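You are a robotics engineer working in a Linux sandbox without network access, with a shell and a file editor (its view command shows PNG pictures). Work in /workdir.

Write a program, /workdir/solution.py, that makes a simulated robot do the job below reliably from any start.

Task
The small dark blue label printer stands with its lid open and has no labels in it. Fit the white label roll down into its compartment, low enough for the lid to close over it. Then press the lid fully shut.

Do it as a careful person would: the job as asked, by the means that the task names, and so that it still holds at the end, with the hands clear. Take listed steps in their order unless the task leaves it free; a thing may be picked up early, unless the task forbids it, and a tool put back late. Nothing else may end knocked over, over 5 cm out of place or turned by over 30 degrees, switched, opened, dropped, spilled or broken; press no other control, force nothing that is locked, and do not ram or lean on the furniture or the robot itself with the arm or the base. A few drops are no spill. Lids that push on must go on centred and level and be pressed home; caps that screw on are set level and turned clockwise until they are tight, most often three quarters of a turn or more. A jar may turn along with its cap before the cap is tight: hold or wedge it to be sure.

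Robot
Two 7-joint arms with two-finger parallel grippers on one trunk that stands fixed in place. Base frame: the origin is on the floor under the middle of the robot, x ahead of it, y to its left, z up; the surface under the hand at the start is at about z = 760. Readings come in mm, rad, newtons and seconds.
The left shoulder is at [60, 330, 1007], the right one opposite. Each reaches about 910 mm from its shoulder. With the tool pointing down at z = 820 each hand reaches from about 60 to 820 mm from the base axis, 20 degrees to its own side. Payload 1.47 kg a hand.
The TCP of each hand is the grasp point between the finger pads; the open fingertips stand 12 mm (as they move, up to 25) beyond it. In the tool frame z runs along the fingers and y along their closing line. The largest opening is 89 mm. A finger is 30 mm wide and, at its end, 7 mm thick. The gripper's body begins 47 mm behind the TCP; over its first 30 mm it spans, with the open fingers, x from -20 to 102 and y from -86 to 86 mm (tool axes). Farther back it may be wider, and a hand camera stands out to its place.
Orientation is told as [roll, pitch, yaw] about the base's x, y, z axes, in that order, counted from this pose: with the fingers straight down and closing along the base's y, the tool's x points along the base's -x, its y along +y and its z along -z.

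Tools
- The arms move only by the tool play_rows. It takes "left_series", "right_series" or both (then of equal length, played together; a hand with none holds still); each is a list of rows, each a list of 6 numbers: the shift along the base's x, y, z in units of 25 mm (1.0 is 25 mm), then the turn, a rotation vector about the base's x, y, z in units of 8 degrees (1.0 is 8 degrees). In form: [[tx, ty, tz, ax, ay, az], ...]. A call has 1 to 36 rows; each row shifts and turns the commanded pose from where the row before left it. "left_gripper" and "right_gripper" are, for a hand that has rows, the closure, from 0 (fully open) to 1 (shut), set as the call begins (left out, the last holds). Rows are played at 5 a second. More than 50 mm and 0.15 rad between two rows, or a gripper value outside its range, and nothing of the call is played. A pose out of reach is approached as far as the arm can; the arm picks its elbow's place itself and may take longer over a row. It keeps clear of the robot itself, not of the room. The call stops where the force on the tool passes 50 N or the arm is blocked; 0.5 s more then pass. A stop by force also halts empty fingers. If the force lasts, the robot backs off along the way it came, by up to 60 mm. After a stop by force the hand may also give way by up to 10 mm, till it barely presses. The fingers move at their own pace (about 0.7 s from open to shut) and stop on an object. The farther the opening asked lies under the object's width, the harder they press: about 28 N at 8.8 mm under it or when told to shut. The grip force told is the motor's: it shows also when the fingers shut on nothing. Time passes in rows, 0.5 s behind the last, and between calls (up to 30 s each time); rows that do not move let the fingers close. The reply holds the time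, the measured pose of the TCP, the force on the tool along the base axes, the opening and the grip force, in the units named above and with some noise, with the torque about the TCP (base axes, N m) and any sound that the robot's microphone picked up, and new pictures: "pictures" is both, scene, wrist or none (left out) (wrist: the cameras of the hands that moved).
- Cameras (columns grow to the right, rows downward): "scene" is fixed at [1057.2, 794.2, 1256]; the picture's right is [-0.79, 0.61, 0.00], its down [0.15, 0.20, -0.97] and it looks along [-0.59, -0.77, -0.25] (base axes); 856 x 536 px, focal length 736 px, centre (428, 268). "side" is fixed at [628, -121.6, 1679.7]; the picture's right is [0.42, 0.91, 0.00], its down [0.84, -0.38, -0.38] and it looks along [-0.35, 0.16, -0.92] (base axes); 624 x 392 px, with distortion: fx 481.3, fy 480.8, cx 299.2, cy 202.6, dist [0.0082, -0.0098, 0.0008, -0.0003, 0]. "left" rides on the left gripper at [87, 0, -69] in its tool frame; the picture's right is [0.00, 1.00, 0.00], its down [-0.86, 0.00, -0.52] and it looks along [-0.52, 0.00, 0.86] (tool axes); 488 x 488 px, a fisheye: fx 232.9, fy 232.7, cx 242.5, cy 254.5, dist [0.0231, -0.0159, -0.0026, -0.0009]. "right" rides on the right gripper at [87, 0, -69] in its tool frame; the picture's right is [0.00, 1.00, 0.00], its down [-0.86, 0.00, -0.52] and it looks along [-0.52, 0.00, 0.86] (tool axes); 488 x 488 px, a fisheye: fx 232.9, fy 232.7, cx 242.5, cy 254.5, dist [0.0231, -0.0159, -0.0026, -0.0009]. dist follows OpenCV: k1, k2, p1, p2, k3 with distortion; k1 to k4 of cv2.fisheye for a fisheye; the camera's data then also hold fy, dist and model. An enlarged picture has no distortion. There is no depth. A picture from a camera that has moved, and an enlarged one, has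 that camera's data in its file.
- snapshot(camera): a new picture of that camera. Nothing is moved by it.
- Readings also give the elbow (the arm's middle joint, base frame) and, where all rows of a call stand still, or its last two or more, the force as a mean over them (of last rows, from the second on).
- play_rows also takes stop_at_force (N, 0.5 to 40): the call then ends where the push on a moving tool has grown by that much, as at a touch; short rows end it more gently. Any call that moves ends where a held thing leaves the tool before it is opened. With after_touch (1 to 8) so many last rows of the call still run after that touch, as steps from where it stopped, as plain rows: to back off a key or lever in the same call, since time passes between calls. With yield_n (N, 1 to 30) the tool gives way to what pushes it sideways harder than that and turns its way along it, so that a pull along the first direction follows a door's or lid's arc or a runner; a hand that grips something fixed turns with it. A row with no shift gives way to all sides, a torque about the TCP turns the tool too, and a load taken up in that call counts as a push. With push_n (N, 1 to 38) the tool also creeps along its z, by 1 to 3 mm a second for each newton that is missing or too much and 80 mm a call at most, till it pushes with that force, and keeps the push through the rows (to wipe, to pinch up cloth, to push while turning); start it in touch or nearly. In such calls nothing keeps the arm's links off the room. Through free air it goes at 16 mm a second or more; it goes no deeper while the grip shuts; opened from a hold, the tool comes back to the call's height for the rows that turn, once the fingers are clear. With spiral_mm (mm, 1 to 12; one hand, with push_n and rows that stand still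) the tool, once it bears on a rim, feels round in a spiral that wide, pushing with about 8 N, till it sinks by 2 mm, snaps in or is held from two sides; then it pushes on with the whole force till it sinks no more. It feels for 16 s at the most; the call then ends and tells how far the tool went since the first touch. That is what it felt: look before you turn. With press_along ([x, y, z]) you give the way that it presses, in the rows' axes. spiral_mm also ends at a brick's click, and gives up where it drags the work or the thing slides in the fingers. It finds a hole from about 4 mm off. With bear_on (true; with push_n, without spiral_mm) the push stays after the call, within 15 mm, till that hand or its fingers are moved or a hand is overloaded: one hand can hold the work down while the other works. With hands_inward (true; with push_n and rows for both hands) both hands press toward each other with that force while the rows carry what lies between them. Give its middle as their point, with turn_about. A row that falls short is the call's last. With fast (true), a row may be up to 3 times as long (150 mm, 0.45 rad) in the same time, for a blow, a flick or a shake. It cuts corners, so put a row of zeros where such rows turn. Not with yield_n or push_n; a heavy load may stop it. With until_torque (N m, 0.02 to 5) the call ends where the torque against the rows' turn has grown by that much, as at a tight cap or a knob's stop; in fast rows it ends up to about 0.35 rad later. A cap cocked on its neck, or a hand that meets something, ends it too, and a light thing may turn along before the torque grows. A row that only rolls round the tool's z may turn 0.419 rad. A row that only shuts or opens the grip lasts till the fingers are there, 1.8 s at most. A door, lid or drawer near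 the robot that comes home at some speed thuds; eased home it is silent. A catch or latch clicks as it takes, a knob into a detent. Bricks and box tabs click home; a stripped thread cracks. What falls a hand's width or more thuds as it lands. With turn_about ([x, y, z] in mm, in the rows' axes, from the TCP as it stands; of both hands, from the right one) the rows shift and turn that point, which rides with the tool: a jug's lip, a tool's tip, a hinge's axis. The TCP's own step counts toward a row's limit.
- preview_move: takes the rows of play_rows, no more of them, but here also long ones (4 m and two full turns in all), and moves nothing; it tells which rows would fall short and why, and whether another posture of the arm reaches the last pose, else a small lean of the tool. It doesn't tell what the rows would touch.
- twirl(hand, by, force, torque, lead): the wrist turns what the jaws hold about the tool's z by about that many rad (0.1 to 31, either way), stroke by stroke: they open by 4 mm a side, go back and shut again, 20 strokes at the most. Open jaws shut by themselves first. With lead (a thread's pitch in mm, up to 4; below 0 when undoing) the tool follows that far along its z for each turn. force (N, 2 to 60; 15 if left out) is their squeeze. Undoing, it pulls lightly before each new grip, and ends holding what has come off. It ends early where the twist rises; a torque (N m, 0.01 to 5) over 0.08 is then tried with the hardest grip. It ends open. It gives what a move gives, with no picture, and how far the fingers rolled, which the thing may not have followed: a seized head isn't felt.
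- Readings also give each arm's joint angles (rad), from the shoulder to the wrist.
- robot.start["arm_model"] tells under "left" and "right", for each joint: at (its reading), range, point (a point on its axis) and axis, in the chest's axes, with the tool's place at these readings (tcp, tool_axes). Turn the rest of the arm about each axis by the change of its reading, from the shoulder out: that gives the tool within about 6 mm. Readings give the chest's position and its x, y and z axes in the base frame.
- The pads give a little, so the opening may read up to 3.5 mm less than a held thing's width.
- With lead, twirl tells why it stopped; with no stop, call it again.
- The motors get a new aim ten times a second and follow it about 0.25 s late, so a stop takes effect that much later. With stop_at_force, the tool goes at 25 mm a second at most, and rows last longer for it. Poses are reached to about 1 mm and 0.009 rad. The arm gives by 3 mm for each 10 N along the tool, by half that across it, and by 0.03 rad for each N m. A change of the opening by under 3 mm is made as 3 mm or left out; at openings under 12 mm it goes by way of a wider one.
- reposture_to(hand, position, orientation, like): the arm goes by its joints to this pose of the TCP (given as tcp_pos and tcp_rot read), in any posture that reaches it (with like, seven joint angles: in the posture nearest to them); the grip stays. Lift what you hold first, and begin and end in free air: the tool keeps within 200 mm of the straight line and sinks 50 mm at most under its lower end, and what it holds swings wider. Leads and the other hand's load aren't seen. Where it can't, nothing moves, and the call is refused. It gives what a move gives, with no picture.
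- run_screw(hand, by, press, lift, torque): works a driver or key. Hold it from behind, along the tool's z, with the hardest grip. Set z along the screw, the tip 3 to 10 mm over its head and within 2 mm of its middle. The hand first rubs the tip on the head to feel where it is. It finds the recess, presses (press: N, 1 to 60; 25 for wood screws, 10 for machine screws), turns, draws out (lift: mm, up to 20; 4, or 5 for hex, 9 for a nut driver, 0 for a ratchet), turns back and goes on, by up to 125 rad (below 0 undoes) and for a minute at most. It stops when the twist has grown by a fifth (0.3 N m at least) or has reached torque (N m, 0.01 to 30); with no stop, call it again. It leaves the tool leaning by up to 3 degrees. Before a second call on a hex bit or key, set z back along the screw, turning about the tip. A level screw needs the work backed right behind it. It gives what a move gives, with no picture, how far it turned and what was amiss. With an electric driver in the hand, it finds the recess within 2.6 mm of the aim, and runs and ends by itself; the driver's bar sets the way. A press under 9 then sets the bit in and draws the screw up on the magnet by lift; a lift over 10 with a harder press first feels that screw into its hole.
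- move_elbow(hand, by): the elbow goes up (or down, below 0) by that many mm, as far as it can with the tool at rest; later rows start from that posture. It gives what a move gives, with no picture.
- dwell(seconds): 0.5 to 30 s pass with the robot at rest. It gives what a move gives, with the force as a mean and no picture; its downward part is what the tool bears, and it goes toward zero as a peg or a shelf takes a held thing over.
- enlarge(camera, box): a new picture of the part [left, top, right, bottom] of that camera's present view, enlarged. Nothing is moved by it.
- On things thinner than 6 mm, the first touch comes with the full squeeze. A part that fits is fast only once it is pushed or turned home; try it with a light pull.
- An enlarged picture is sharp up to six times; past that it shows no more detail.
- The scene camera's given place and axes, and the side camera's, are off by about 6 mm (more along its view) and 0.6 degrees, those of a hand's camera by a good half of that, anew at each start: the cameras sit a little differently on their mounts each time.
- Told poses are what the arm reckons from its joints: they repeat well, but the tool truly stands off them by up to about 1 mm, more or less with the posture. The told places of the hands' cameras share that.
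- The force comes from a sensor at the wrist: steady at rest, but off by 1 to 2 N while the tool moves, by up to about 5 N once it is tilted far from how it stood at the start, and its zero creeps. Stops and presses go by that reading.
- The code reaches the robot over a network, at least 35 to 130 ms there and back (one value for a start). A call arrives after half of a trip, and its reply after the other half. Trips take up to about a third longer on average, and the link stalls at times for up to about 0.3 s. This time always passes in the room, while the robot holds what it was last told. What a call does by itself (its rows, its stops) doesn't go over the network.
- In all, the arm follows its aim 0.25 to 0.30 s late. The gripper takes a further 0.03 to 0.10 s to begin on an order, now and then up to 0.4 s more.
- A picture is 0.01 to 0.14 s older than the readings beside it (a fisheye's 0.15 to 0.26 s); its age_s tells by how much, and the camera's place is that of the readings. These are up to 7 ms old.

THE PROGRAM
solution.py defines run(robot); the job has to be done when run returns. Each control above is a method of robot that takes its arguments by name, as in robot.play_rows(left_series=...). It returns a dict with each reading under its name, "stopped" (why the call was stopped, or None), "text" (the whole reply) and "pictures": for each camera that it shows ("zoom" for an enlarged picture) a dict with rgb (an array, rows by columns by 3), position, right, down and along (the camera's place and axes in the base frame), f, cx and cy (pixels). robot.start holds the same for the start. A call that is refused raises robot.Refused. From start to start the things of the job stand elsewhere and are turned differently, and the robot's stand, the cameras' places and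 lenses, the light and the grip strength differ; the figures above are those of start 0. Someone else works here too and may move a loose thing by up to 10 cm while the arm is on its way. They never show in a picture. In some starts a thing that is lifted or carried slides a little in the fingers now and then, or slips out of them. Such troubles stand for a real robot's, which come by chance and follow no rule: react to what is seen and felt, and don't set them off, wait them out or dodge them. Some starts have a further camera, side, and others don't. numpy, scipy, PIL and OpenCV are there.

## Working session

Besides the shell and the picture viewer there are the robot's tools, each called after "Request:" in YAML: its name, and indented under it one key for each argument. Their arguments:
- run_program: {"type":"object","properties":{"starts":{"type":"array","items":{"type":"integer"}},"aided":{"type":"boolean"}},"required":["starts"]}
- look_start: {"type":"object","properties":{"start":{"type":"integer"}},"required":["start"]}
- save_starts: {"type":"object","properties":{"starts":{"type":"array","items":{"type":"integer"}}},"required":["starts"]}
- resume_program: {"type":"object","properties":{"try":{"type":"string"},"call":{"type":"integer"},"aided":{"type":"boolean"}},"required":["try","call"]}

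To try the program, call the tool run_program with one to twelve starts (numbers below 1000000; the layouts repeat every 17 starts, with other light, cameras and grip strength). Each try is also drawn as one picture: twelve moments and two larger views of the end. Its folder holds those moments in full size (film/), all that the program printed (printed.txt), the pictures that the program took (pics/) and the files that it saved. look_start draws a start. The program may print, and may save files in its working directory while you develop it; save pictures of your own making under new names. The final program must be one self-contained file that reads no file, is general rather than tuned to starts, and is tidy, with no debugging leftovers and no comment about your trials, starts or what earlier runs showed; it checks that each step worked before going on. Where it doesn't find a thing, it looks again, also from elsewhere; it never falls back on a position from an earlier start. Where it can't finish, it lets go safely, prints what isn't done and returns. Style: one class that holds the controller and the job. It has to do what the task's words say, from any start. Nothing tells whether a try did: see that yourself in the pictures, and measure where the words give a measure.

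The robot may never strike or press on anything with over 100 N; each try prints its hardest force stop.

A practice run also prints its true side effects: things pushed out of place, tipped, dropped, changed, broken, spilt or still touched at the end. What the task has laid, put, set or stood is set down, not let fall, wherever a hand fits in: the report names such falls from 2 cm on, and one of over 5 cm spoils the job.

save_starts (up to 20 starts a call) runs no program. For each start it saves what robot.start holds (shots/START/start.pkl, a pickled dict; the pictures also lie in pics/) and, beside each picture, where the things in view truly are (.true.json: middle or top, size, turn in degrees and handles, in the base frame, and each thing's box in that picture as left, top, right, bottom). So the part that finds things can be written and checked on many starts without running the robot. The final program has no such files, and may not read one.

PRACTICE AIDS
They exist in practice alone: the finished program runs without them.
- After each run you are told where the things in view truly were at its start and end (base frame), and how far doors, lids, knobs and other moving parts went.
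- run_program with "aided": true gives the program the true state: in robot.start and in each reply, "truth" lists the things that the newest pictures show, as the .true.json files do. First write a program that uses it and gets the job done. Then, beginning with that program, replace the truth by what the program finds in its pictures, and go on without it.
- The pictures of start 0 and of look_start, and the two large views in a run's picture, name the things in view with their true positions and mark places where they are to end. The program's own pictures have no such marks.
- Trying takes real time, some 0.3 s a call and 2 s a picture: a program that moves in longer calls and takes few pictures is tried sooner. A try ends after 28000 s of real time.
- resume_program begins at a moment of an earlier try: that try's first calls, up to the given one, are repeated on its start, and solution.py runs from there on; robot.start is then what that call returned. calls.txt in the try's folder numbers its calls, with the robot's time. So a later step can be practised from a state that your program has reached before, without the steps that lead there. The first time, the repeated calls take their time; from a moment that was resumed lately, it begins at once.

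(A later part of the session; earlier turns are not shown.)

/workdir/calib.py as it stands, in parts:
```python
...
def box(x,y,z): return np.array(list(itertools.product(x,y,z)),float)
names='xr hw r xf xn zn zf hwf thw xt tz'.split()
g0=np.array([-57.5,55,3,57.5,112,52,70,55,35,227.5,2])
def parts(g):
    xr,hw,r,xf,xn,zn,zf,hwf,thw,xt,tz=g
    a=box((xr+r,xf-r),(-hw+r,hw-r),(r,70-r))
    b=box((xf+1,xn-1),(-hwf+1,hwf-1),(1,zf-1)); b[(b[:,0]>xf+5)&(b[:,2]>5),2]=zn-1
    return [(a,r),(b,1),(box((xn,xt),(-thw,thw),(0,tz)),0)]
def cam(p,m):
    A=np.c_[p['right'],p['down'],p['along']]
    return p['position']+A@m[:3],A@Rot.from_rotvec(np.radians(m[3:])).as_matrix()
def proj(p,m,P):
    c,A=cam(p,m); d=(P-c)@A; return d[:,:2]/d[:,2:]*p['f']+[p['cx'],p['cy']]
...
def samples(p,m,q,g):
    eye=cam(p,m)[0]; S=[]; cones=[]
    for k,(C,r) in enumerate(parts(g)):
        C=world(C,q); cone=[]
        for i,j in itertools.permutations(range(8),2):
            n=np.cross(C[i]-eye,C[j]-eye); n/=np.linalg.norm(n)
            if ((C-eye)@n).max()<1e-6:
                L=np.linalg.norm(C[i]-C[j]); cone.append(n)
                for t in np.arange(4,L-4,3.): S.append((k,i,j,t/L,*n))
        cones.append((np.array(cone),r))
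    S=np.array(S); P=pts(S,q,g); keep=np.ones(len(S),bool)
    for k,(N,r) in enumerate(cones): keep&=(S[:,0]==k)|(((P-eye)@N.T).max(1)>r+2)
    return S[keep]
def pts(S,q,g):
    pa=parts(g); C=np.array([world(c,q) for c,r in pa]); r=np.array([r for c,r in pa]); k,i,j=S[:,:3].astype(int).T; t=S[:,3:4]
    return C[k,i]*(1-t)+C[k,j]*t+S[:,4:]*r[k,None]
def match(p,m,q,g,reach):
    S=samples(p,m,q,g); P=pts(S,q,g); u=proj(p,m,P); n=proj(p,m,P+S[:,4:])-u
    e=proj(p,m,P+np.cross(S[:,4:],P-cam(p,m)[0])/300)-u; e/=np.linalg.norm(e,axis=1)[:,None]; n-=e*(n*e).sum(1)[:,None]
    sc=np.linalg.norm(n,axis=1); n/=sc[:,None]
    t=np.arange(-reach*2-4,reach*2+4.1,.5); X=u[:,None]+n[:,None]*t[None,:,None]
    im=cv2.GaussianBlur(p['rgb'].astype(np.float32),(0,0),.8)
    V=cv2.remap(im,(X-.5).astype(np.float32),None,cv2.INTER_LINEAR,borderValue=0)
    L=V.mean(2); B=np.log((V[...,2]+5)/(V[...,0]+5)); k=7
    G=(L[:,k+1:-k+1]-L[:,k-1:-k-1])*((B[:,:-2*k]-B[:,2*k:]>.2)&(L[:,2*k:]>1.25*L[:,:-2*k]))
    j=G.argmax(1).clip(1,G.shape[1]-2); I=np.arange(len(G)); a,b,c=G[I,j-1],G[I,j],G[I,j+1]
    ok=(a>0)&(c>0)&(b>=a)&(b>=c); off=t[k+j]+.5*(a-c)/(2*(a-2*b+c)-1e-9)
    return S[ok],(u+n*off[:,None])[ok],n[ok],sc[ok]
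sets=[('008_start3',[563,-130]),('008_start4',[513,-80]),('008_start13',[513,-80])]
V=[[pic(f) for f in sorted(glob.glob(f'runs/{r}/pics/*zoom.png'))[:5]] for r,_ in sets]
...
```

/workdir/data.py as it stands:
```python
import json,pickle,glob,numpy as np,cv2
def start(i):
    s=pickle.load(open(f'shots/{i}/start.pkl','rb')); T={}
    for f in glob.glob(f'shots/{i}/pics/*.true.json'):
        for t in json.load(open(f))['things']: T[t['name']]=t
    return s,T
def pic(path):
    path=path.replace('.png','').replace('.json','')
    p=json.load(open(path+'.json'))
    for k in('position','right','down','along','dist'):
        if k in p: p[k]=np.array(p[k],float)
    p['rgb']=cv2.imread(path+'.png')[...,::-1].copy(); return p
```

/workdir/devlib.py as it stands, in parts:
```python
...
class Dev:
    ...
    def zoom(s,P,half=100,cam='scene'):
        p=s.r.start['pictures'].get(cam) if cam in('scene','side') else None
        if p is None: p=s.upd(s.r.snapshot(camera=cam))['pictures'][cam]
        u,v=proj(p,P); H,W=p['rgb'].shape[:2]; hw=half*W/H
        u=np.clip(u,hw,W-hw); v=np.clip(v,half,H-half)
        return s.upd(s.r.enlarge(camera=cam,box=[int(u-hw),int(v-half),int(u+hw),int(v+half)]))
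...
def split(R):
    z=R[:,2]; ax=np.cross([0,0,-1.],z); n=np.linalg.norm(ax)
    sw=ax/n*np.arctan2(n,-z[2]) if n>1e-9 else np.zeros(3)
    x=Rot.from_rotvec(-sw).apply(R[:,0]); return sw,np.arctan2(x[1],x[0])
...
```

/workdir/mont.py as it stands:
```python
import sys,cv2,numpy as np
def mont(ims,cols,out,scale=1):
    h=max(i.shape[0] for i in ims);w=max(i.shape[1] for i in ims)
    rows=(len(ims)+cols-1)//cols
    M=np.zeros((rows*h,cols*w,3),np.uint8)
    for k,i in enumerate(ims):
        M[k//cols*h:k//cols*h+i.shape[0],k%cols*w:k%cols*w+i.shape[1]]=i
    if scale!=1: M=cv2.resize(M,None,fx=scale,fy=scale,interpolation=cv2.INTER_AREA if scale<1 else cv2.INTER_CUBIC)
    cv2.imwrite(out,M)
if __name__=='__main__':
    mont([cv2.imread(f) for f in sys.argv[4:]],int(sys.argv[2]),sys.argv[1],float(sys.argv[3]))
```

```bash
cd /workdir; python3 - <<'E'
src=open('calib.py').read().split("x=np.r_[g0")[0]; exec(src)
x=np.load('tmp/calib.npy'); g=x[:11]; s=2
for f in ['007_start13/pics/%03d_zoom'%k for k in(4,8,12,29,39)]+['002_start13/pics/003_zoom','002_start13/pics/005_zoom']:
    p=pic('runs/'+f); m=x[15+10*s:21+10*s]*('007' in f); q=x[11+10*s:15+10*s].copy(); tr=np.r_[sets[s][1],760,0]
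    for reach in(6,3):
        S,u,n,sc=match(p,m,q,g,reach)
        o2=least_squares(lambda q:np.r_[((proj(p,m,pts(S,q,g))-u)*n).sum(1)/sc,(q-tr)/10],q,loss='soft_l1',f_scale=.5); q=o2.x
    print(f,p['position'],p['along'],len(S),q-tr,'%.2f'%np.median(abs(o2.fun)))
# roll faces
for f in ('017','023','029'):
    p=pic('runs/007_start13/pics/%s_zoom'%f); m=x[15+10*s:21+10*s]
    im=cv2.GaussianBlur(p['rgb'].astype(np.float32),(0,0),1); Y=np.log((im[...,1]+5)/(im[...,2]+5))
    n,lab,st,ce=cv2.connectedComponentsWithStats(((Y>.17)&(im[...,1]>50)).astype(np.uint8)); k=1+st[1:,4].argmax()
    c=cv2.convexHull(cv2.findNonZero((lab==k).astype(np.uint8)))[:,0]+.5
    for mm in(np.zeros(6),m):
        e,A=cam(p,mm); d=np.c_[(c-[p['cx'],p['cy']])/p['f'],np.ones(len(c))]@A.T; d/=np.linalg.norm(d,axis=1)[:,None]
        w=np.linalg.lstsq(d,np.ones(len(d)),rcond=None)[0]; ca=1/np.linalg.norm(w); print(f,e+w*ca*23.9*ca/np.sqrt(1-ca*ca))
E
grep -n "" runs/007_start13/printed.txt | sed -n '11,14p' | cut -c1-120
```

```text
007_start13/pics/004_zoom [ 517.9  -34.2 1126.4] [ 0.52  0.   -0.86] 150 [1.83 0.68 0.86 0.12] 0.10
007_start13/pics/008_zoom [ 555.7  -46.8 1074.7] [-0.    0.52 -0.85] 223 [ 2.32 -0.37  2.69 -0.11] 0.23
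007_start13/pics/012_zoom [ 600.9  -81.1 1094.4] [-0.51  0.   -0.86] 152 [ 3.98 -0.62  2.71 -0.06] 0.07
007_start13/pics/029_zoom [530.3  41.2 909.2] [-0.08 -0.88 -0.48] 45 [6.27 9.54 3.99 0.81] 0.11
007_start13/pics/039_zoom [ 554.4  -67.2 1076. ] [ 0.01  0.52 -0.85] 119 [ 3.44 -0.81  3.02 -0.12] 0.06
002_start13/pics/003_zoom [ 524.3  -81.5 1123.5] [ 0.52  0.   -0.85] 142 [-1.51  2.08  6.    0.65] 0.10
002_start13/pics/005_zoom [ 504.8  -81.4 1013.4] [ 0.52  0.   -0.85] 83 [-1.79  1.94  5.48  0.6 ] 0.06
017 [699.29 153.33 814.69]
017 [697.35 151.48 818.54]
023 [698.36 152.78 815.55]
023 [696.15 151.05 819.41]
029 [523.   -61.31 883.18]
029 [525.96 -57.66 883.96]
11: 17.6 [686.1, 159.5, 878.8] [ -0.1  44.8 134.3] F [0.0, 0.3, 0.1] w 88.8 0.1 | []
12:   truth label roll {'centre': [695.0, 151.0, 788.0], 'tilt': 0, 'yaw': 2.0, 'foot_top_z': [760.0, 817.0]}
13: 21.5 [686.1, 159.7, 808.7] [  0.2  45.3 134.4] F [-0.1, 0.2, 0.0] w 76.0 0.0 | []
14:grip 0 23.4 [686.0, 159.8, 808.9] [  0.2  45.2 134.5] F [0.0, -0.1, 0.3] w 47.7 27.8 | []
```

```bash
cd /workdir; python3 - <<'E'
src=open('calib.py').read().split("x=np.r_[g0")[0]
src=src.replace("xt tz'","xt tz zb kx ky kz kl kw'").replace("227.5,2])","227.5,2,0,85.3,15,64.5,6,17.2])").replace("xt,tz=g","xt,tz,zb,kx,ky,kz,kl,kw=g")
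src=src.replace("(r,70-r))","(zb+r,70-r))").replace("(0,tz)),0)]","(0,tz)),0),(Rot.from_euler('y',18,degrees=True).apply(box((-kl+2,kl-2),(-kw+2,kw-2),(-.5,.5)))+[kx,ky,kz],2)]")
src=src.replace("keep&=(S[:,0]==k)|","keep&=(S[:,0]==k)|(S[:,0]==3)|").replace("np.arange(4,L-4,3.)","np.arange(2,L-2,2.)")
src=src.replace("    L=V.mean(2);","    V[S[:,0]==3]=V[S[:,0]==3,::-1]; L=V.mean(2);").replace("/(2*(a-2*b+c)-1e-9)","/(2*(a-2*b+c)-1e-9); off=np.where(S[:,0]==3,-off,off)")
exec(src)
c=np.load('tmp/calib.npy'); g0[:11]=c[:11]; g0[1]=55; g0[0]=-57
views=[(p,c[15+10*s:21+10*s],c[11+10*s:15+10*s]) for s in range(3) for p in V[s]]+[(pic('runs/007_start13/pics/%03d_zoom'%k),c[35:41],c[31:35]) for k in(4,8,12,39)]
n=len(g0); x=np.r_[g0,np.concatenate([np.r_[q,0,0] for p,m,q in views])]; x0=x.copy()
sig=np.r_[.05,2,2,2,5,5,3,3,5,10,2,3,3,3,1,3,3,np.tile([3,3,1.5,1,.3,.3],len(views))]
def mm(m,v): return m+np.r_[0,0,0,v[4:6],0]
for reach in(4,2,2):
    g=x[:n]; Q=x[n:].reshape(-1,6); M=[match(p,mm(m,v),v[:4],g,reach) for (p,m,_),v in zip(views,Q)]
    def res(x,parts_=False):
        r=[((proj(p,mm(m,v),pts(S,v[:4],x[:n]))-u)*nn).sum(1)/sc for (p,m,_),v,(S,u,nn,sc) in zip(views,x[n:].reshape(-1,6),M)]
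        return r if parts_ else np.r_[np.concatenate(r),(x-x0)/sig]
    o=least_squares(res,x,loss='soft_l1',f_scale=.3,max_nfev=12); x=o.x; print(len(o.fun),np.median(abs(o.fun)))
print(dict(zip(names,x[:n].round(2).tolist()))); print([round(np.median(abs(r)),2).item() for r in res(x,True)])
def back(p,uv,y):
    A=np.c_[p['right'],p['down'],p['along']]; d=A@np.r_[(np.array(uv)-[p['cx'],p['cy']])/p['f'],1]; return p['position']+d*(y-p['position'][1])/d[1]
p=pic(sorted(glob.glob('runs/008_start13/pics/*zoom.png'))[-1])
for nme,uv,y in (('tipL',(348,437),-15),('tipR',(451,451),-15),('elbL',(270,290),-6),('elbR',(577,311),-6),('elbR low',(575,318),-6),('stepR',(486,428),-10),('pivR',(480,370),-15),('bodyL',(310,290),-20),('bodyR',(531,310),-20),('camBL',(373,335),-102),('camBR',(430,338),-102),('camT',(373,283),-102)): print(nme,back(p,uv,y)-[639.5,0,999.4])
p=pic('runs/002_start13/pics/006_zoom')
for nme,uv,y in (('tip',(507,386),-125),('tip',(541,391),-125),('box lo',(602,283),-100),('box lo in',(578,280),-100),('box hi',(607,243),-100),('body',(589,215),-90),('body lo',(553,320),-130),('wrist',(607,60),-80),('wrist',(598,185),-80)): print(nme,back(p,uv,y)-[592.5,-79.8,945])
E
```

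```text
5454 0.09516716156864743
5348 0.07296685560107122
5358 0.06799922329769229
{'xr': -57.0, 'hw': 54.58, 'r': 3.39, 'xf': 58.15, 'xn': 112.01, 'zn': 52.03, 'zf': 68.92, 'hwf': 54.67, 'thw': 40.2, 'xt': 228.14, 'tz': 0.53, 'zb': 4.26, 'kx': 85.28, 'ky': 15.07, 'kz': 66.19, 'kl': 5.78, 'kw': 16.74}
[0.11, 0.21, 0.04, 0.06, 0.14, 0.03, 0.24, 0.03, 0.03, 0.07, 0.03, 0.15, 0.03, 0.04, 0.08, 0.09, 0.08, 0.07, 0.04]
tipL [-27.77 -15.   -15.93]
tipR [ 22.44 -15.   -15.71]
elbL [-74.01  -6.    53.73]
elbR [69.5  -6.   59.97]
elbR low [69.15 -6.   56.46]
stepR [ 37.1  -10.    -3.15]
pivR [ 30.58 -15.    28.43]
bodyL [-52.34 -20.    60.71]
bodyR [ 49.16 -20.    62.7 ]
camBL [ -13.  -102.    71.5]
camBR [  10.22 -102.     73.12]
camT [ -15.27 -102.     94.29]
tip [-16.72 -45.2  -11.38]
tip [ 13.29 -45.2  -10.12]
box lo [ 51.89 -20.2   88.19]
box lo in [ 32.3  -20.2   87.98]
box hi [ 52.01 -20.2  123.62]
body [ 34.61 -10.2  142.22]
body lo [ 18.51 -50.2   62.44]
wrist [ 34.58  -0.2  263.02]
wrist [ 38.27  -0.2  165.13]
```

```bash
cd /workdir/runs/007_start13/pics; python3 /workdir/mont.py /workdir/tmp/a.png 3 1 016_left.png 027_left.png 032_left.png
```

```text
(no output)
```

View /workdir/tmp/a.png

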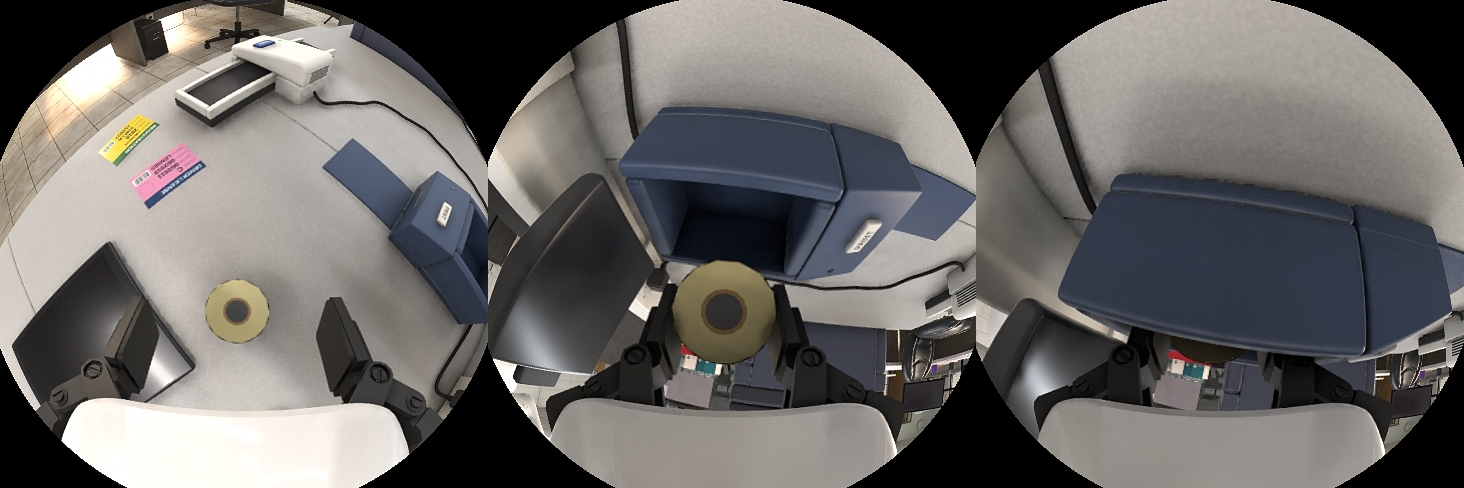

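```bash
cd /workdir && ls && cat devlib.py && cat exp.py && cat data.py && cat mont.py
```

```text
calib.py
data.py
devlib.py
dump.py
exp.py
mont.py
pics
runs
shots
solution.py
start0
tmp
import numpy as np
from scipy.spatial.transform import Rotation as Rot
R0=np.diag([-1.,1,-1])
def ori(roll=0,pitch=0,yaw=0): return Rot.from_euler('xyz',[roll,pitch,yaw],degrees=True).as_matrix()@R0
def proj(p,P):
    d=np.array(P)-p['position']; x,y,z=d@p['right'],d@p['down'],d@p['along']
    if p.get('model')=='fisheye':
        r=np.hypot(x,y);t=np.arctan2(r,z);k=p['dist'];td=t*(1+k[0]*t**2+k[1]*t**4+k[2]*t**6+k[3]*t**8)
        return p['cx']+p['f']*td*x/r,p['cy']+p['fy']*td*y/r
    return p['cx']+p['f']*x/z,p['cy']+p['f']*y/z
class Dev:
    def __init__(s,robot):
        s.r=robot; s.last=robot.start; s.T={}; s.upd(robot.start)
    def upd(s,r):
        for t in r.get('truth',[]): s.T[t['name']]=t
        if 'left_tcp_pos' in r: s.last=r
        return r
    def pose(s,h):
        return np.array(s.last[h+'_tcp_pos']),Rot.from_euler('xyz',s.last[h+'_tcp_rot']).as_matrix()@R0
    def show(s,h,tag=''):
        r=s.last
        ex=[l for l in r['text'].split('\n') if not l.startswith(('left_','right_','chest','clock','left joints','right joints'))]
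        print(tag,r['clock'],r[h+'_tcp_pos'],np.round(np.degrees(r[h+'_tcp_rot']),1),'F',r[h+'_wrist_force'],'w',r[h+'_width'],r[h+'_gripper_force'],'|',[e[:110] for e in ex])
    def rows(s,h,way,step=35,ang=0.12):
        p,R=s.pose(h); rows=[]
        for q,Q in way:
            q=p if q is None else np.array(q,float); Q=R if Q is None else Q
            w=Rot.from_matrix(Q@R.T).as_rotvec()
            n=int(max(1,np.ceil(np.linalg.norm(q-p)/step),np.ceil(np.linalg.norm(w)/ang)))
            rows+=[[float(v) for v in np.r_[(q-p)/25/n,np.degrees(w)/8/n]]]*n
            p,R=q,Q
        return rows
    def path(s,h,way,step=35,ang=0.12,grip=None,still=1,tag='',**k):
        rows=s.rows(h,way,step,ang)+[[0.]*6]*still
        while rows:
            a={h+'_series':rows[:36]}; rows=rows[36:]
            if grip is not None: a[h+'_gripper']=float(np.clip(1-grip/89.,0,1))
            kk=dict(k)
            if rows: kk.pop('pictures',None)
            s.upd(s.r.play_rows(**a,**kk))
            if s.last['stopped']: break
        s.show(h,tag); return s.last
    def go(s,h,p=None,R=None,**k): return s.path(h,[(p,R)],**k)
    def grip(s,h,w,n=4,**k):
        s.upd(s.r.play_rows(**{h+'_series':[[0.]*6]*n,h+'_gripper':float(np.clip(1-w/89.,0,1))},**k)); s.show(h,'grip %g'%w); return s.last
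    def zoom(s,P,half=100,cam='scene'):
        p=s.r.start['pictures'].get(cam) if cam in('scene','side') else None
        if p is None: p=s.upd(s.r.snapshot(camera=cam))['pictures'][cam]
        u,v=proj(p,P); H,W=p['rgb'].shape[:2]; hw=half*W/H
        u=np.clip(u,hw,W-hw); v=np.clip(v,half,H-half)
        return s.upd(s.r.enlarge(camera=cam,box=[int(u-hw),int(v-half),int(u+hw),int(v+half)]))
    def tell(s,*names):
        for n in names or('label roll','label printer cover','label printer roll bay'):
            t=s.T[n]; print('   truth',n,{k:t[k] for k in('centre','top','now','tilt','yaw','foot_top_z','handles') if k in t})
def aim(heading,tilt):
    a,g=np.radians([heading,tilt]); h=np.array([np.cos(a),np.sin(a),0]); up=np.array([0,0,1.])
    z=np.sin(g)*h-np.cos(g)*up; x=np.cos(g)*h+np.sin(g)*up
    return np.c_[x,np.cross(z,x),z]
def split(R):
    z=R[:,2]; ax=np.cross([0,0,-1.],z); n=np.linalg.norm(ax)
    sw=ax/n*np.arctan2(n,-z[2]) if n>1e-9 else np.zeros(3)
    x=Rot.from_rotvec(-sw).apply(R[:,0]); return sw,np.arctan2(x[1],x[0])
def swing(d,h,q,Q,**k):
    p,R=d.pose(h); sh=np.array([60,330 if h=='left' else -330])
    def un(p,R):
        sw,t=split(R); w=p-247*R[:,2]; az=np.arctan2(w[1]-sh[1],w[0]-sh[0]); return sw,t,az
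    s0,t0,a0=un(p,R); s1,t1,a1=un(np.array(q),Q)
    j7=d.last[h+'_joint angles'][6]*(1 if h=='left' else -1)
    t0+=2*np.pi*np.round((a0+j7-t0)/2/np.pi); t1+=2*np.pi*np.round((a1-t1)/2/np.pi)
    n=int(np.ceil(max(np.linalg.norm(q-p)/35,(abs(t1-t0)+np.linalg.norm(s1-s0))/0.14,1)))
    way=[(p+(q-p)*u,Rot.from_rotvec(s0+(s1-s0)*u).as_matrix()@aim(np.degrees(t0+(t1-t0)*u),0)) for u in np.arange(1,n+1)/n]
    r=d.path(h,way,step=49,ang=0.149,**k); print('    joints',r[h+'_joint angles']); return r
def run(robot):
    np.set_printoptions(suppress=True)
    d=Dev(robot); h='left'
    bay=np.array(d.T['label printer roll bay']['top']); roll=np.array(d.T['label roll']['centre'])
    swing(d,'right',np.array([300,-330,1150.]),aim(140,0))
    az=np.degrees(np.arctan2(bay[1]-330,bay[0]-60)); look=np.array([-.517,0,.856])
    for hd,tilt,dist in ((-95,31,290),(0,50,310),(0,31,300),(70,31,290),(130,10,330)):
        R=aim(az+hd,tilt); p=bay+[45,0,50]-R@(look*dist+[87,0,-69])
        swing(d,h,p,R,still=2,pictures='wrist')
        robot.enlarge(camera=h,box=[162,174,322,334])
    R=aim(-90,0); p=np.array([650,-100,1000.]) 
    swing(d,h,np.array([640,0,1000.]),aim(-90,0),grip=48)
    d.zoom([640,0,1070],130)
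import json,pickle,glob,numpy as np,cv2
def start(i):
    s=pickle.load(open(f'shots/{i}/start.pkl','rb')); T={}
    for f in glob.glob(f'shots/{i}/pics/*.true.json'):
        for t in json.load(open(f))['things']: T[t['name']]=t
    return s,T
def pic(path):
    path=path.replace('.png','').replace('.json','')
    p=json.load(open(path+'.json'))
    for k in('position','right','down','along','dist'):
        if k in p: p[k]=np.array(p[k],float)
    p['rgb']=cv2.imread(path+'.png')[...,::-1].copy(); return p
import sys,cv2,numpy as np
def mont(ims,cols,out,scale=1):
    h=max(i.shape[0] for i in ims);w=max(i.shape[1] for i in ims)
    rows=(len(ims)+cols-1)//cols
    M=np.zeros((rows*h,cols*w,3),np.uint8)
    for k,i in enumerate(ims):
        M[k//cols*h:k//cols*h+i.shape[0],k%cols*w:k%cols*w+i.shape[1]]=i
    if scale!=1: M=cv2.resize(M,None,fx=scale,fy=scale,interpolation=cv2.INTER_AREA if scale<1 else cv2.INTER_CUBIC)
    cv2.imwrite(out,M)
if __name__=='__main__':
    mont([cv2.imread(f) for f in sys.argv[4:]],int(sys.argv[2]),sys.argv[1],float(sys.argv[3]))
```

```bash
cd /workdir && cat calib.py && ls runs runs/007_start13/pics runs/008_start3/pics && cat shots/0/pics/000_scene.true.json | head -150
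```

```text
import glob,itertools,numpy as np,cv2
from scipy.optimize import least_squares
from scipy.spatial.transform import Rotation as Rot
from scipy.ndimage import map_coordinates
from data import pic
from mont import mont
np.set_printoptions(precision=2,suppress=True,linewidth=160)
def box(x,y,z): return np.array(list(itertools.product(x,y,z)),float)
names='xr hw r xf xn zn zf hwf thw xt tz'.split()
g0=np.array([-57.5,55,3,57.5,112,52,70,55,35,227.5,2])
def parts(g):
    xr,hw,r,xf,xn,zn,zf,hwf,thw,xt,tz=g
    a=box((xr+r,xf-r),(-hw+r,hw-r),(r,70-r))
    b=box((xf+1,xn-1),(-hwf+1,hwf-1),(1,zf-1)); b[(b[:,0]>xf+5)&(b[:,2]>5),2]=zn-1
    return [(a,r),(b,1),(box((xn,xt),(-thw,thw),(0,tz)),0)]
def cam(p,m):
    A=np.c_[p['right'],p['down'],p['along']]
    return p['position']+A@m[:3],A@Rot.from_rotvec(np.radians(m[3:])).as_matrix()
def proj(p,m,P):
    c,A=cam(p,m); d=(P-c)@A; return d[:,:2]/d[:,2:]*p['f']+[p['cx'],p['cy']]
def world(P,q): return Rot.from_euler('z',q[3],degrees=True).apply(P)+q[:3]
def samples(p,m,q,g):
    eye=cam(p,m)[0]; S=[]; cones=[]
    for k,(C,r) in enumerate(parts(g)):
        C=world(C,q); cone=[]
        for i,j in itertools.permutations(range(8),2):
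            n=np.cross(C[i]-eye,C[j]-eye); n/=np.linalg.norm(n)
            if ((C-eye)@n).max()<1e-6:
                L=np.linalg.norm(C[i]-C[j]); cone.append(n)
                for t in np.arange(4,L-4,3.): S.append((k,i,j,t/L,*n))
        cones.append((np.array(cone),r))
    S=np.array(S); P=pts(S,q,g); keep=np.ones(len(S),bool)
    for k,(N,r) in enumerate(cones): keep&=(S[:,0]==k)|(((P-eye)@N.T).max(1)>r+2)
    return S[keep]
def pts(S,q,g):
    pa=parts(g); C=np.array([world(c,q) for c,r in pa]); r=np.array([r for c,r in pa]); k,i,j=S[:,:3].astype(int).T; t=S[:,3:4]
    return C[k,i]*(1-t)+C[k,j]*t+S[:,4:]*r[k,None]
def match(p,m,q,g,reach):
    S=samples(p,m,q,g); P=pts(S,q,g); u=proj(p,m,P); n=proj(p,m,P+S[:,4:])-u
    e=proj(p,m,P+np.cross(S[:,4:],P-cam(p,m)[0])/300)-u; e/=np.linalg.norm(e,axis=1)[:,None]; n-=e*(n*e).sum(1)[:,None]
    sc=np.linalg.norm(n,axis=1); n/=sc[:,None]
    t=np.arange(-reach*2-4,reach*2+4.1,.5); X=u[:,None]+n[:,None]*t[None,:,None]
    im=cv2.GaussianBlur(p['rgb'].astype(np.float32),(0,0),.8)
    V=cv2.remap(im,(X-.5).astype(np.float32),None,cv2.INTER_LINEAR,borderValue=0)
    L=V.mean(2); B=np.log((V[...,2]+5)/(V[...,0]+5)); k=7
    G=(L[:,k+1:-k+1]-L[:,k-1:-k-1])*((B[:,:-2*k]-B[:,2*k:]>.2)&(L[:,2*k:]>1.25*L[:,:-2*k]))
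    j=G.argmax(1).clip(1,G.shape[1]-2); I=np.arange(len(G)); a,b,c=G[I,j-1],G[I,j],G[I,j+1]
    ok=(a>0)&(c>0)&(b>=a)&(b>=c); off=t[k+j]+.5*(a-c)/(2*(a-2*b+c)-1e-9)
    return S[ok],(u+n*off[:,None])[ok],n[ok],sc[ok]
sets=[('008_start3',[563,-130]),('008_start4',[513,-80]),('008_start13',[513,-80])]
V=[[pic(f) for f in sorted(glob.glob(f'runs/{r}/pics/*zoom.png'))[:5]] for r,_ in sets]
x=np.r_[g0,np.concatenate([np.r_[b,760,0,np.zeros(6)] for _,b in sets])]; x0=x.copy()
sig=np.r_[.3,3,2,2,5,5,3,3,5,10,2,np.tile([3,3,.3,1,3.5,3.5,5,.35,.35,.35],3)]
for reach in(12,5,2,2):
    g=x[:11]; M=[[match(p,x[15+10*s:21+10*s],x[11+10*s:15+10*s],g,reach) for p in V[s]] for s in range(3)]
    def res(x):
        r=[((proj(p,x[15+10*s:21+10*s],pts(S,x[11+10*s:15+10*s],x[:11]))-u)*n).sum(1)/sc for s in range(3) for p,(S,u,n,sc) in zip(V[s],M[s])]
        return np.r_[np.concatenate(r),(x-x0)/sig]
    o=least_squares(res,x,loss='soft_l1',f_scale=.5); x=o.x; print(len(o.fun),np.median(abs(o.fun)))
print(dict(zip(names,x[:11].round(2).tolist()))); print(x[11:].reshape(3,10))
np.save('tmp/calib.npy',x)
# rectified top views at the rim
ims=[]
for s,k in((2,2),(2,3),(0,2)):
    p=V[s][k]; X,Y=np.meshgrid(np.arange(-70,125,.2),np.arange(-65,65,.2))
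    u=proj(p,x[15+10*s:21+10*s],world(np.c_[X.ravel(),Y.ravel(),np.full(X.size,68.5)],x[11+10*s:15+10*s])).reshape(*X.shape,2)
    im=cv2.remap(p['rgb'][...,::-1].copy(),(u-.5).astype(np.float32),None,cv2.INTER_CUBIC); im=cv2.convertScaleAbs(im,alpha=1.7)
    for a in range(-60,121,10): cv2.line(im,((a+70)*5,315),((a+70)*5,335),(0,255,255)); cv2.putText(im,str(a),((a+70)*5-10,350),0,.4,(0,255,255))
    for a in range(-60,61,10): cv2.line(im,(340,(a+65)*5),(360,(a+65)*5),(0,255,255))
    ims.append(im)
mont(ims[:2],2,'tmp/a.png')
runs:
002_start13
003_start13
004_start13
005_start13
006_start13
007_start13
008_start13
008_start3
008_start4

runs/007_start13/pics:
000_left.json
000_left.png
000_right.json
000_right.png
000_scene.json
000_scene.png
000_side.json
000_side.png
003_left.json
003_left.png
004_zoom.json
004_zoom.png
007_left.json
007_left.png
008_zoom.json
008_zoom.png
011_left.json
011_left.png
012_zoom.json
012_zoom.png
016_left.json
016_left.png
017_zoom.json
017_zoom.png
018_left.json
018_left.png
019_zoom.json
019_zoom.png
022_left.json
022_left.png
023_zoom.json
023_zoom.png
027_left.json
027_left.png
027_scene.json
027_scene.png
028_left.json
028_left.png
029_zoom.json
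029_zoom.png
030_zoom.json
030_zoom.png
032_left.json
032_left.png
032_scene.json
032_scene.png
033_zoom.json
033_zoom.png
034_left.json
034_left.png
034_scene.json
034_scene.png
035_left.json
035_left.png
035_scene.json
035_scene.png
038_left.json
038_left.png
039_zoom.json
039_zoom.png
042_scene.json
042_scene.png
043_scene.json
043_scene.png
044_scene.json
044_scene.png
045_scene.json
045_scene.png
046_scene.json
046_scene.png
047_scene.json
047_scene.png
048_scene.json
048_scene.png
049_scene.json
049_scene.png
050_scene.json
050_scene.png
051_scene.json
051_scene.png
052_scene.json
052_scene.png
053_scene.json
053_scene.png
054_scene.json
054_scene.png
055_scene.json
055_scene.png
058_scene.json
058_scene.png
059_scene.json
059_scene.png
060_left.json
060_left.png
061_zoom.json
061_zoom.png
062_zoom.json
062_zoom.png

runs/008_start3/pics:
000_left.json
000_left.png
000_right.json
000_right.png
000_scene.json
000_scene.png
000_side.json
000_side.png
002_left.json
002_left.png
004_zoom.json
004_zoom.png
005_left.json
005_left.png
007_zoom.json
007_zoom.png
008_left.json
008_left.png
009_zoom.json
009_zoom.png
010_left.json
010_left.png
012_zoom.json
012_zoom.png
013_left.json
013_left.png
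014_zoom.json
014_zoom.png
017_zoom.json
017_zoom.png
{"time_s": 0.0, "things": [{"name": "label roll", "centre": [561.0, 22.0, 788.0], "size": [48.0, 48.0, 57.0], "yaw": -47.0, "tilt": 0, "foot_top_z": [760.0, 817.0], "box": [353, 406, 389, 460]}, {"name": "label printer roll bay", "top": [513.0, -80.0, 775.0], "size": [84.0, 90.0], "yaw": 90.0}, {"name": "label printer cover", "centre": [427.0, -80.0, 887.0], "handles": [[411.0, -80.0, 953.0]], "moves": "turns", "axis": [0.0, -1.0, 0.0], "pivot": [452.0, -80.0, 832.0], "now": 105.0, "shut_open": [0.0, 105.0], "box": [376, 278, 436, 371]}, {"name": "card scanner plug", "centre": [395.0, -260.0, 805.0], "size": [26.0, 30.0, 45.0], "yaw": 90.0, "tilt": 90, "foot_top_z": [790.0, 820.0], "box": [349, 331, 368, 356]}, {"name": "label printer plug", "centre": [395.0, 60.0, 805.0], "size": [26.0, 30.0, 45.0], "yaw": 90.0, "tilt": 90, "foot_top_z": [790.0, 820.0], "box": [465, 388, 488, 419]}, {"name": "label printer", "centre": [598.0, -80.0, 795.0], "size": [110.0, 285.0, 70.0], "yaw": 90.0, "tilt": 0, "foot_top_z": [760.0, 830.0], "box": [207, 356, 412, 474]}, {"name": "label printer print key", "centre": [598.0, -65.0, 823.0], "handles": [[599.0, -65.0, 826.0]], "moves": "slides", "axis": [-0.31, 0.0, -0.95], "now": -0.0, "shut_open": [0.0, 2.0], "box": [306, 389, 324, 402]}, {"name": "label printer cord", "centre": [431.0, 5.0, 768.0], "corners": [[405.0, 60.0, 781.0], [433.0, -56.0, 771.0], [455.0, -50.0, 780.0], [430.0, 61.0, 765.0]], "top_z": 781.0, "box": [412, 399, 477, 434]}, {"name": "copier plug", "centre": [395.0, -430.0, 805.0], "size": [26.0, 30.0, 45.0], "yaw": 90.0, "tilt": 90, "foot_top_z": [790.0, 820.0], "box": [303, 309, 320, 331]}, {"name": "tablet dock", "centre": [530.0, 300.0, 787.0], "size": [210.0, 120.0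, 55.0], "yaw": 90.0, "tilt": 0, "foot_top_z": [760.0, 815.0], "box": [433, 447, 641, 536]}, {"name": "tablet dock contact pins", "centre": [510.0, 300.0, 774.0], "moves": "slides", "axis": [0.0, 0.0, -1.0], "now": -0.0, "shut_open": [0.0, 3.0]}]}
```

View /workdir/runs/007_start13/film.png

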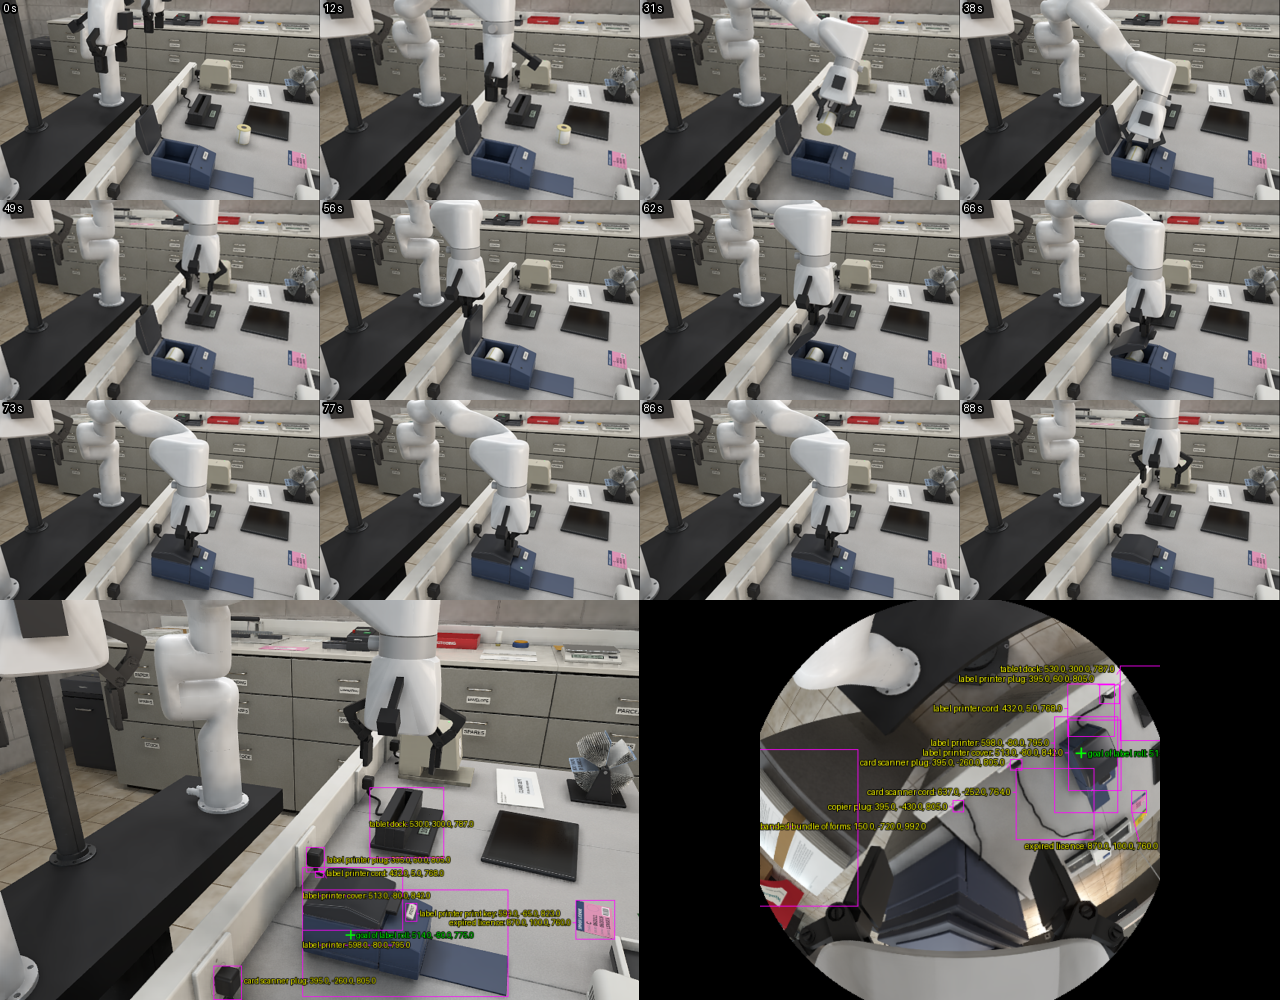

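```bash
cd /workdir && P=runs/007_start13/pics && python3 mont.py tmp/a.png 3 1 $P/016_left.png $P/017_zoom.png $P/018_left.png $P/022_left.png $P/023_zoom.png $P/027_left.png $P/028_left.png $P/029_zoom.png $P/038_left.png && python3 -c "
import cv2;print(cv2.imread('tmp/a.png').shape)"; cat runs/007_start13/calls.txt | cut -c1-150
```

```text
(1464, 1464, 3)
1 2.1 s play_rows
2 4.9 s play_rows
3 5.0 s snapshot
4 5.0 s enlarge
5 8.5 s play_rows
6 8.6 s snapshot
7 8.7 s enlarge
8 12.2 s play_rows
9 12.3 s snapshot
10 12.4 s enlarge
11 15.8 s play_rows
12 17.6 s play_rows
13 17.7 s snapshot
14 17.8 s enlarge
15 21.5 s play_rows
16 21.6 s enlarge
17 23.4 s play_rows
18 23.6 s snapshot
19 23.6 s enlarge
20 25.1 s play_rows
21 30.7 s play_rows
22 32.1 s play_rows
23 32.3 s snapshot
24 32.4 s enlarge
25 32.5 s enlarge
26 34.6 s play_rows
27 38.4 s play_rows
28 38.5 s enlarge
29 40.2 s play_rows
30 42.7 s play_rows
31 49.2 s play_rows
32 49.3 s snapshot
33 49.4 s enlarge
34 51.4 s play_rows
35 52.7 s play_rows
36 54.4 s play_rows
37 56.3 s play_rows
38 58.3 s play_rows
39 60.2 s play_rows
40 62.2 s play_rows
41 64.2 s play_rows
42 65.9 s play_rows
43 67.5 s play_rows
44 71.5 s play_rows
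45 73.5 s play_rows
46 75.3 s play_rows
47 77.2 s play_rows
48 79.1 s play_rows
49 80.6 s play_rows
50 81.6 s play_rows
51 82.9 s play_rows
52 85.9 s play_rows
53 88.0 s play_rows
54 88.1 s snapshot
55 88.2 s enlarge
56 88.3 s enlarge
```

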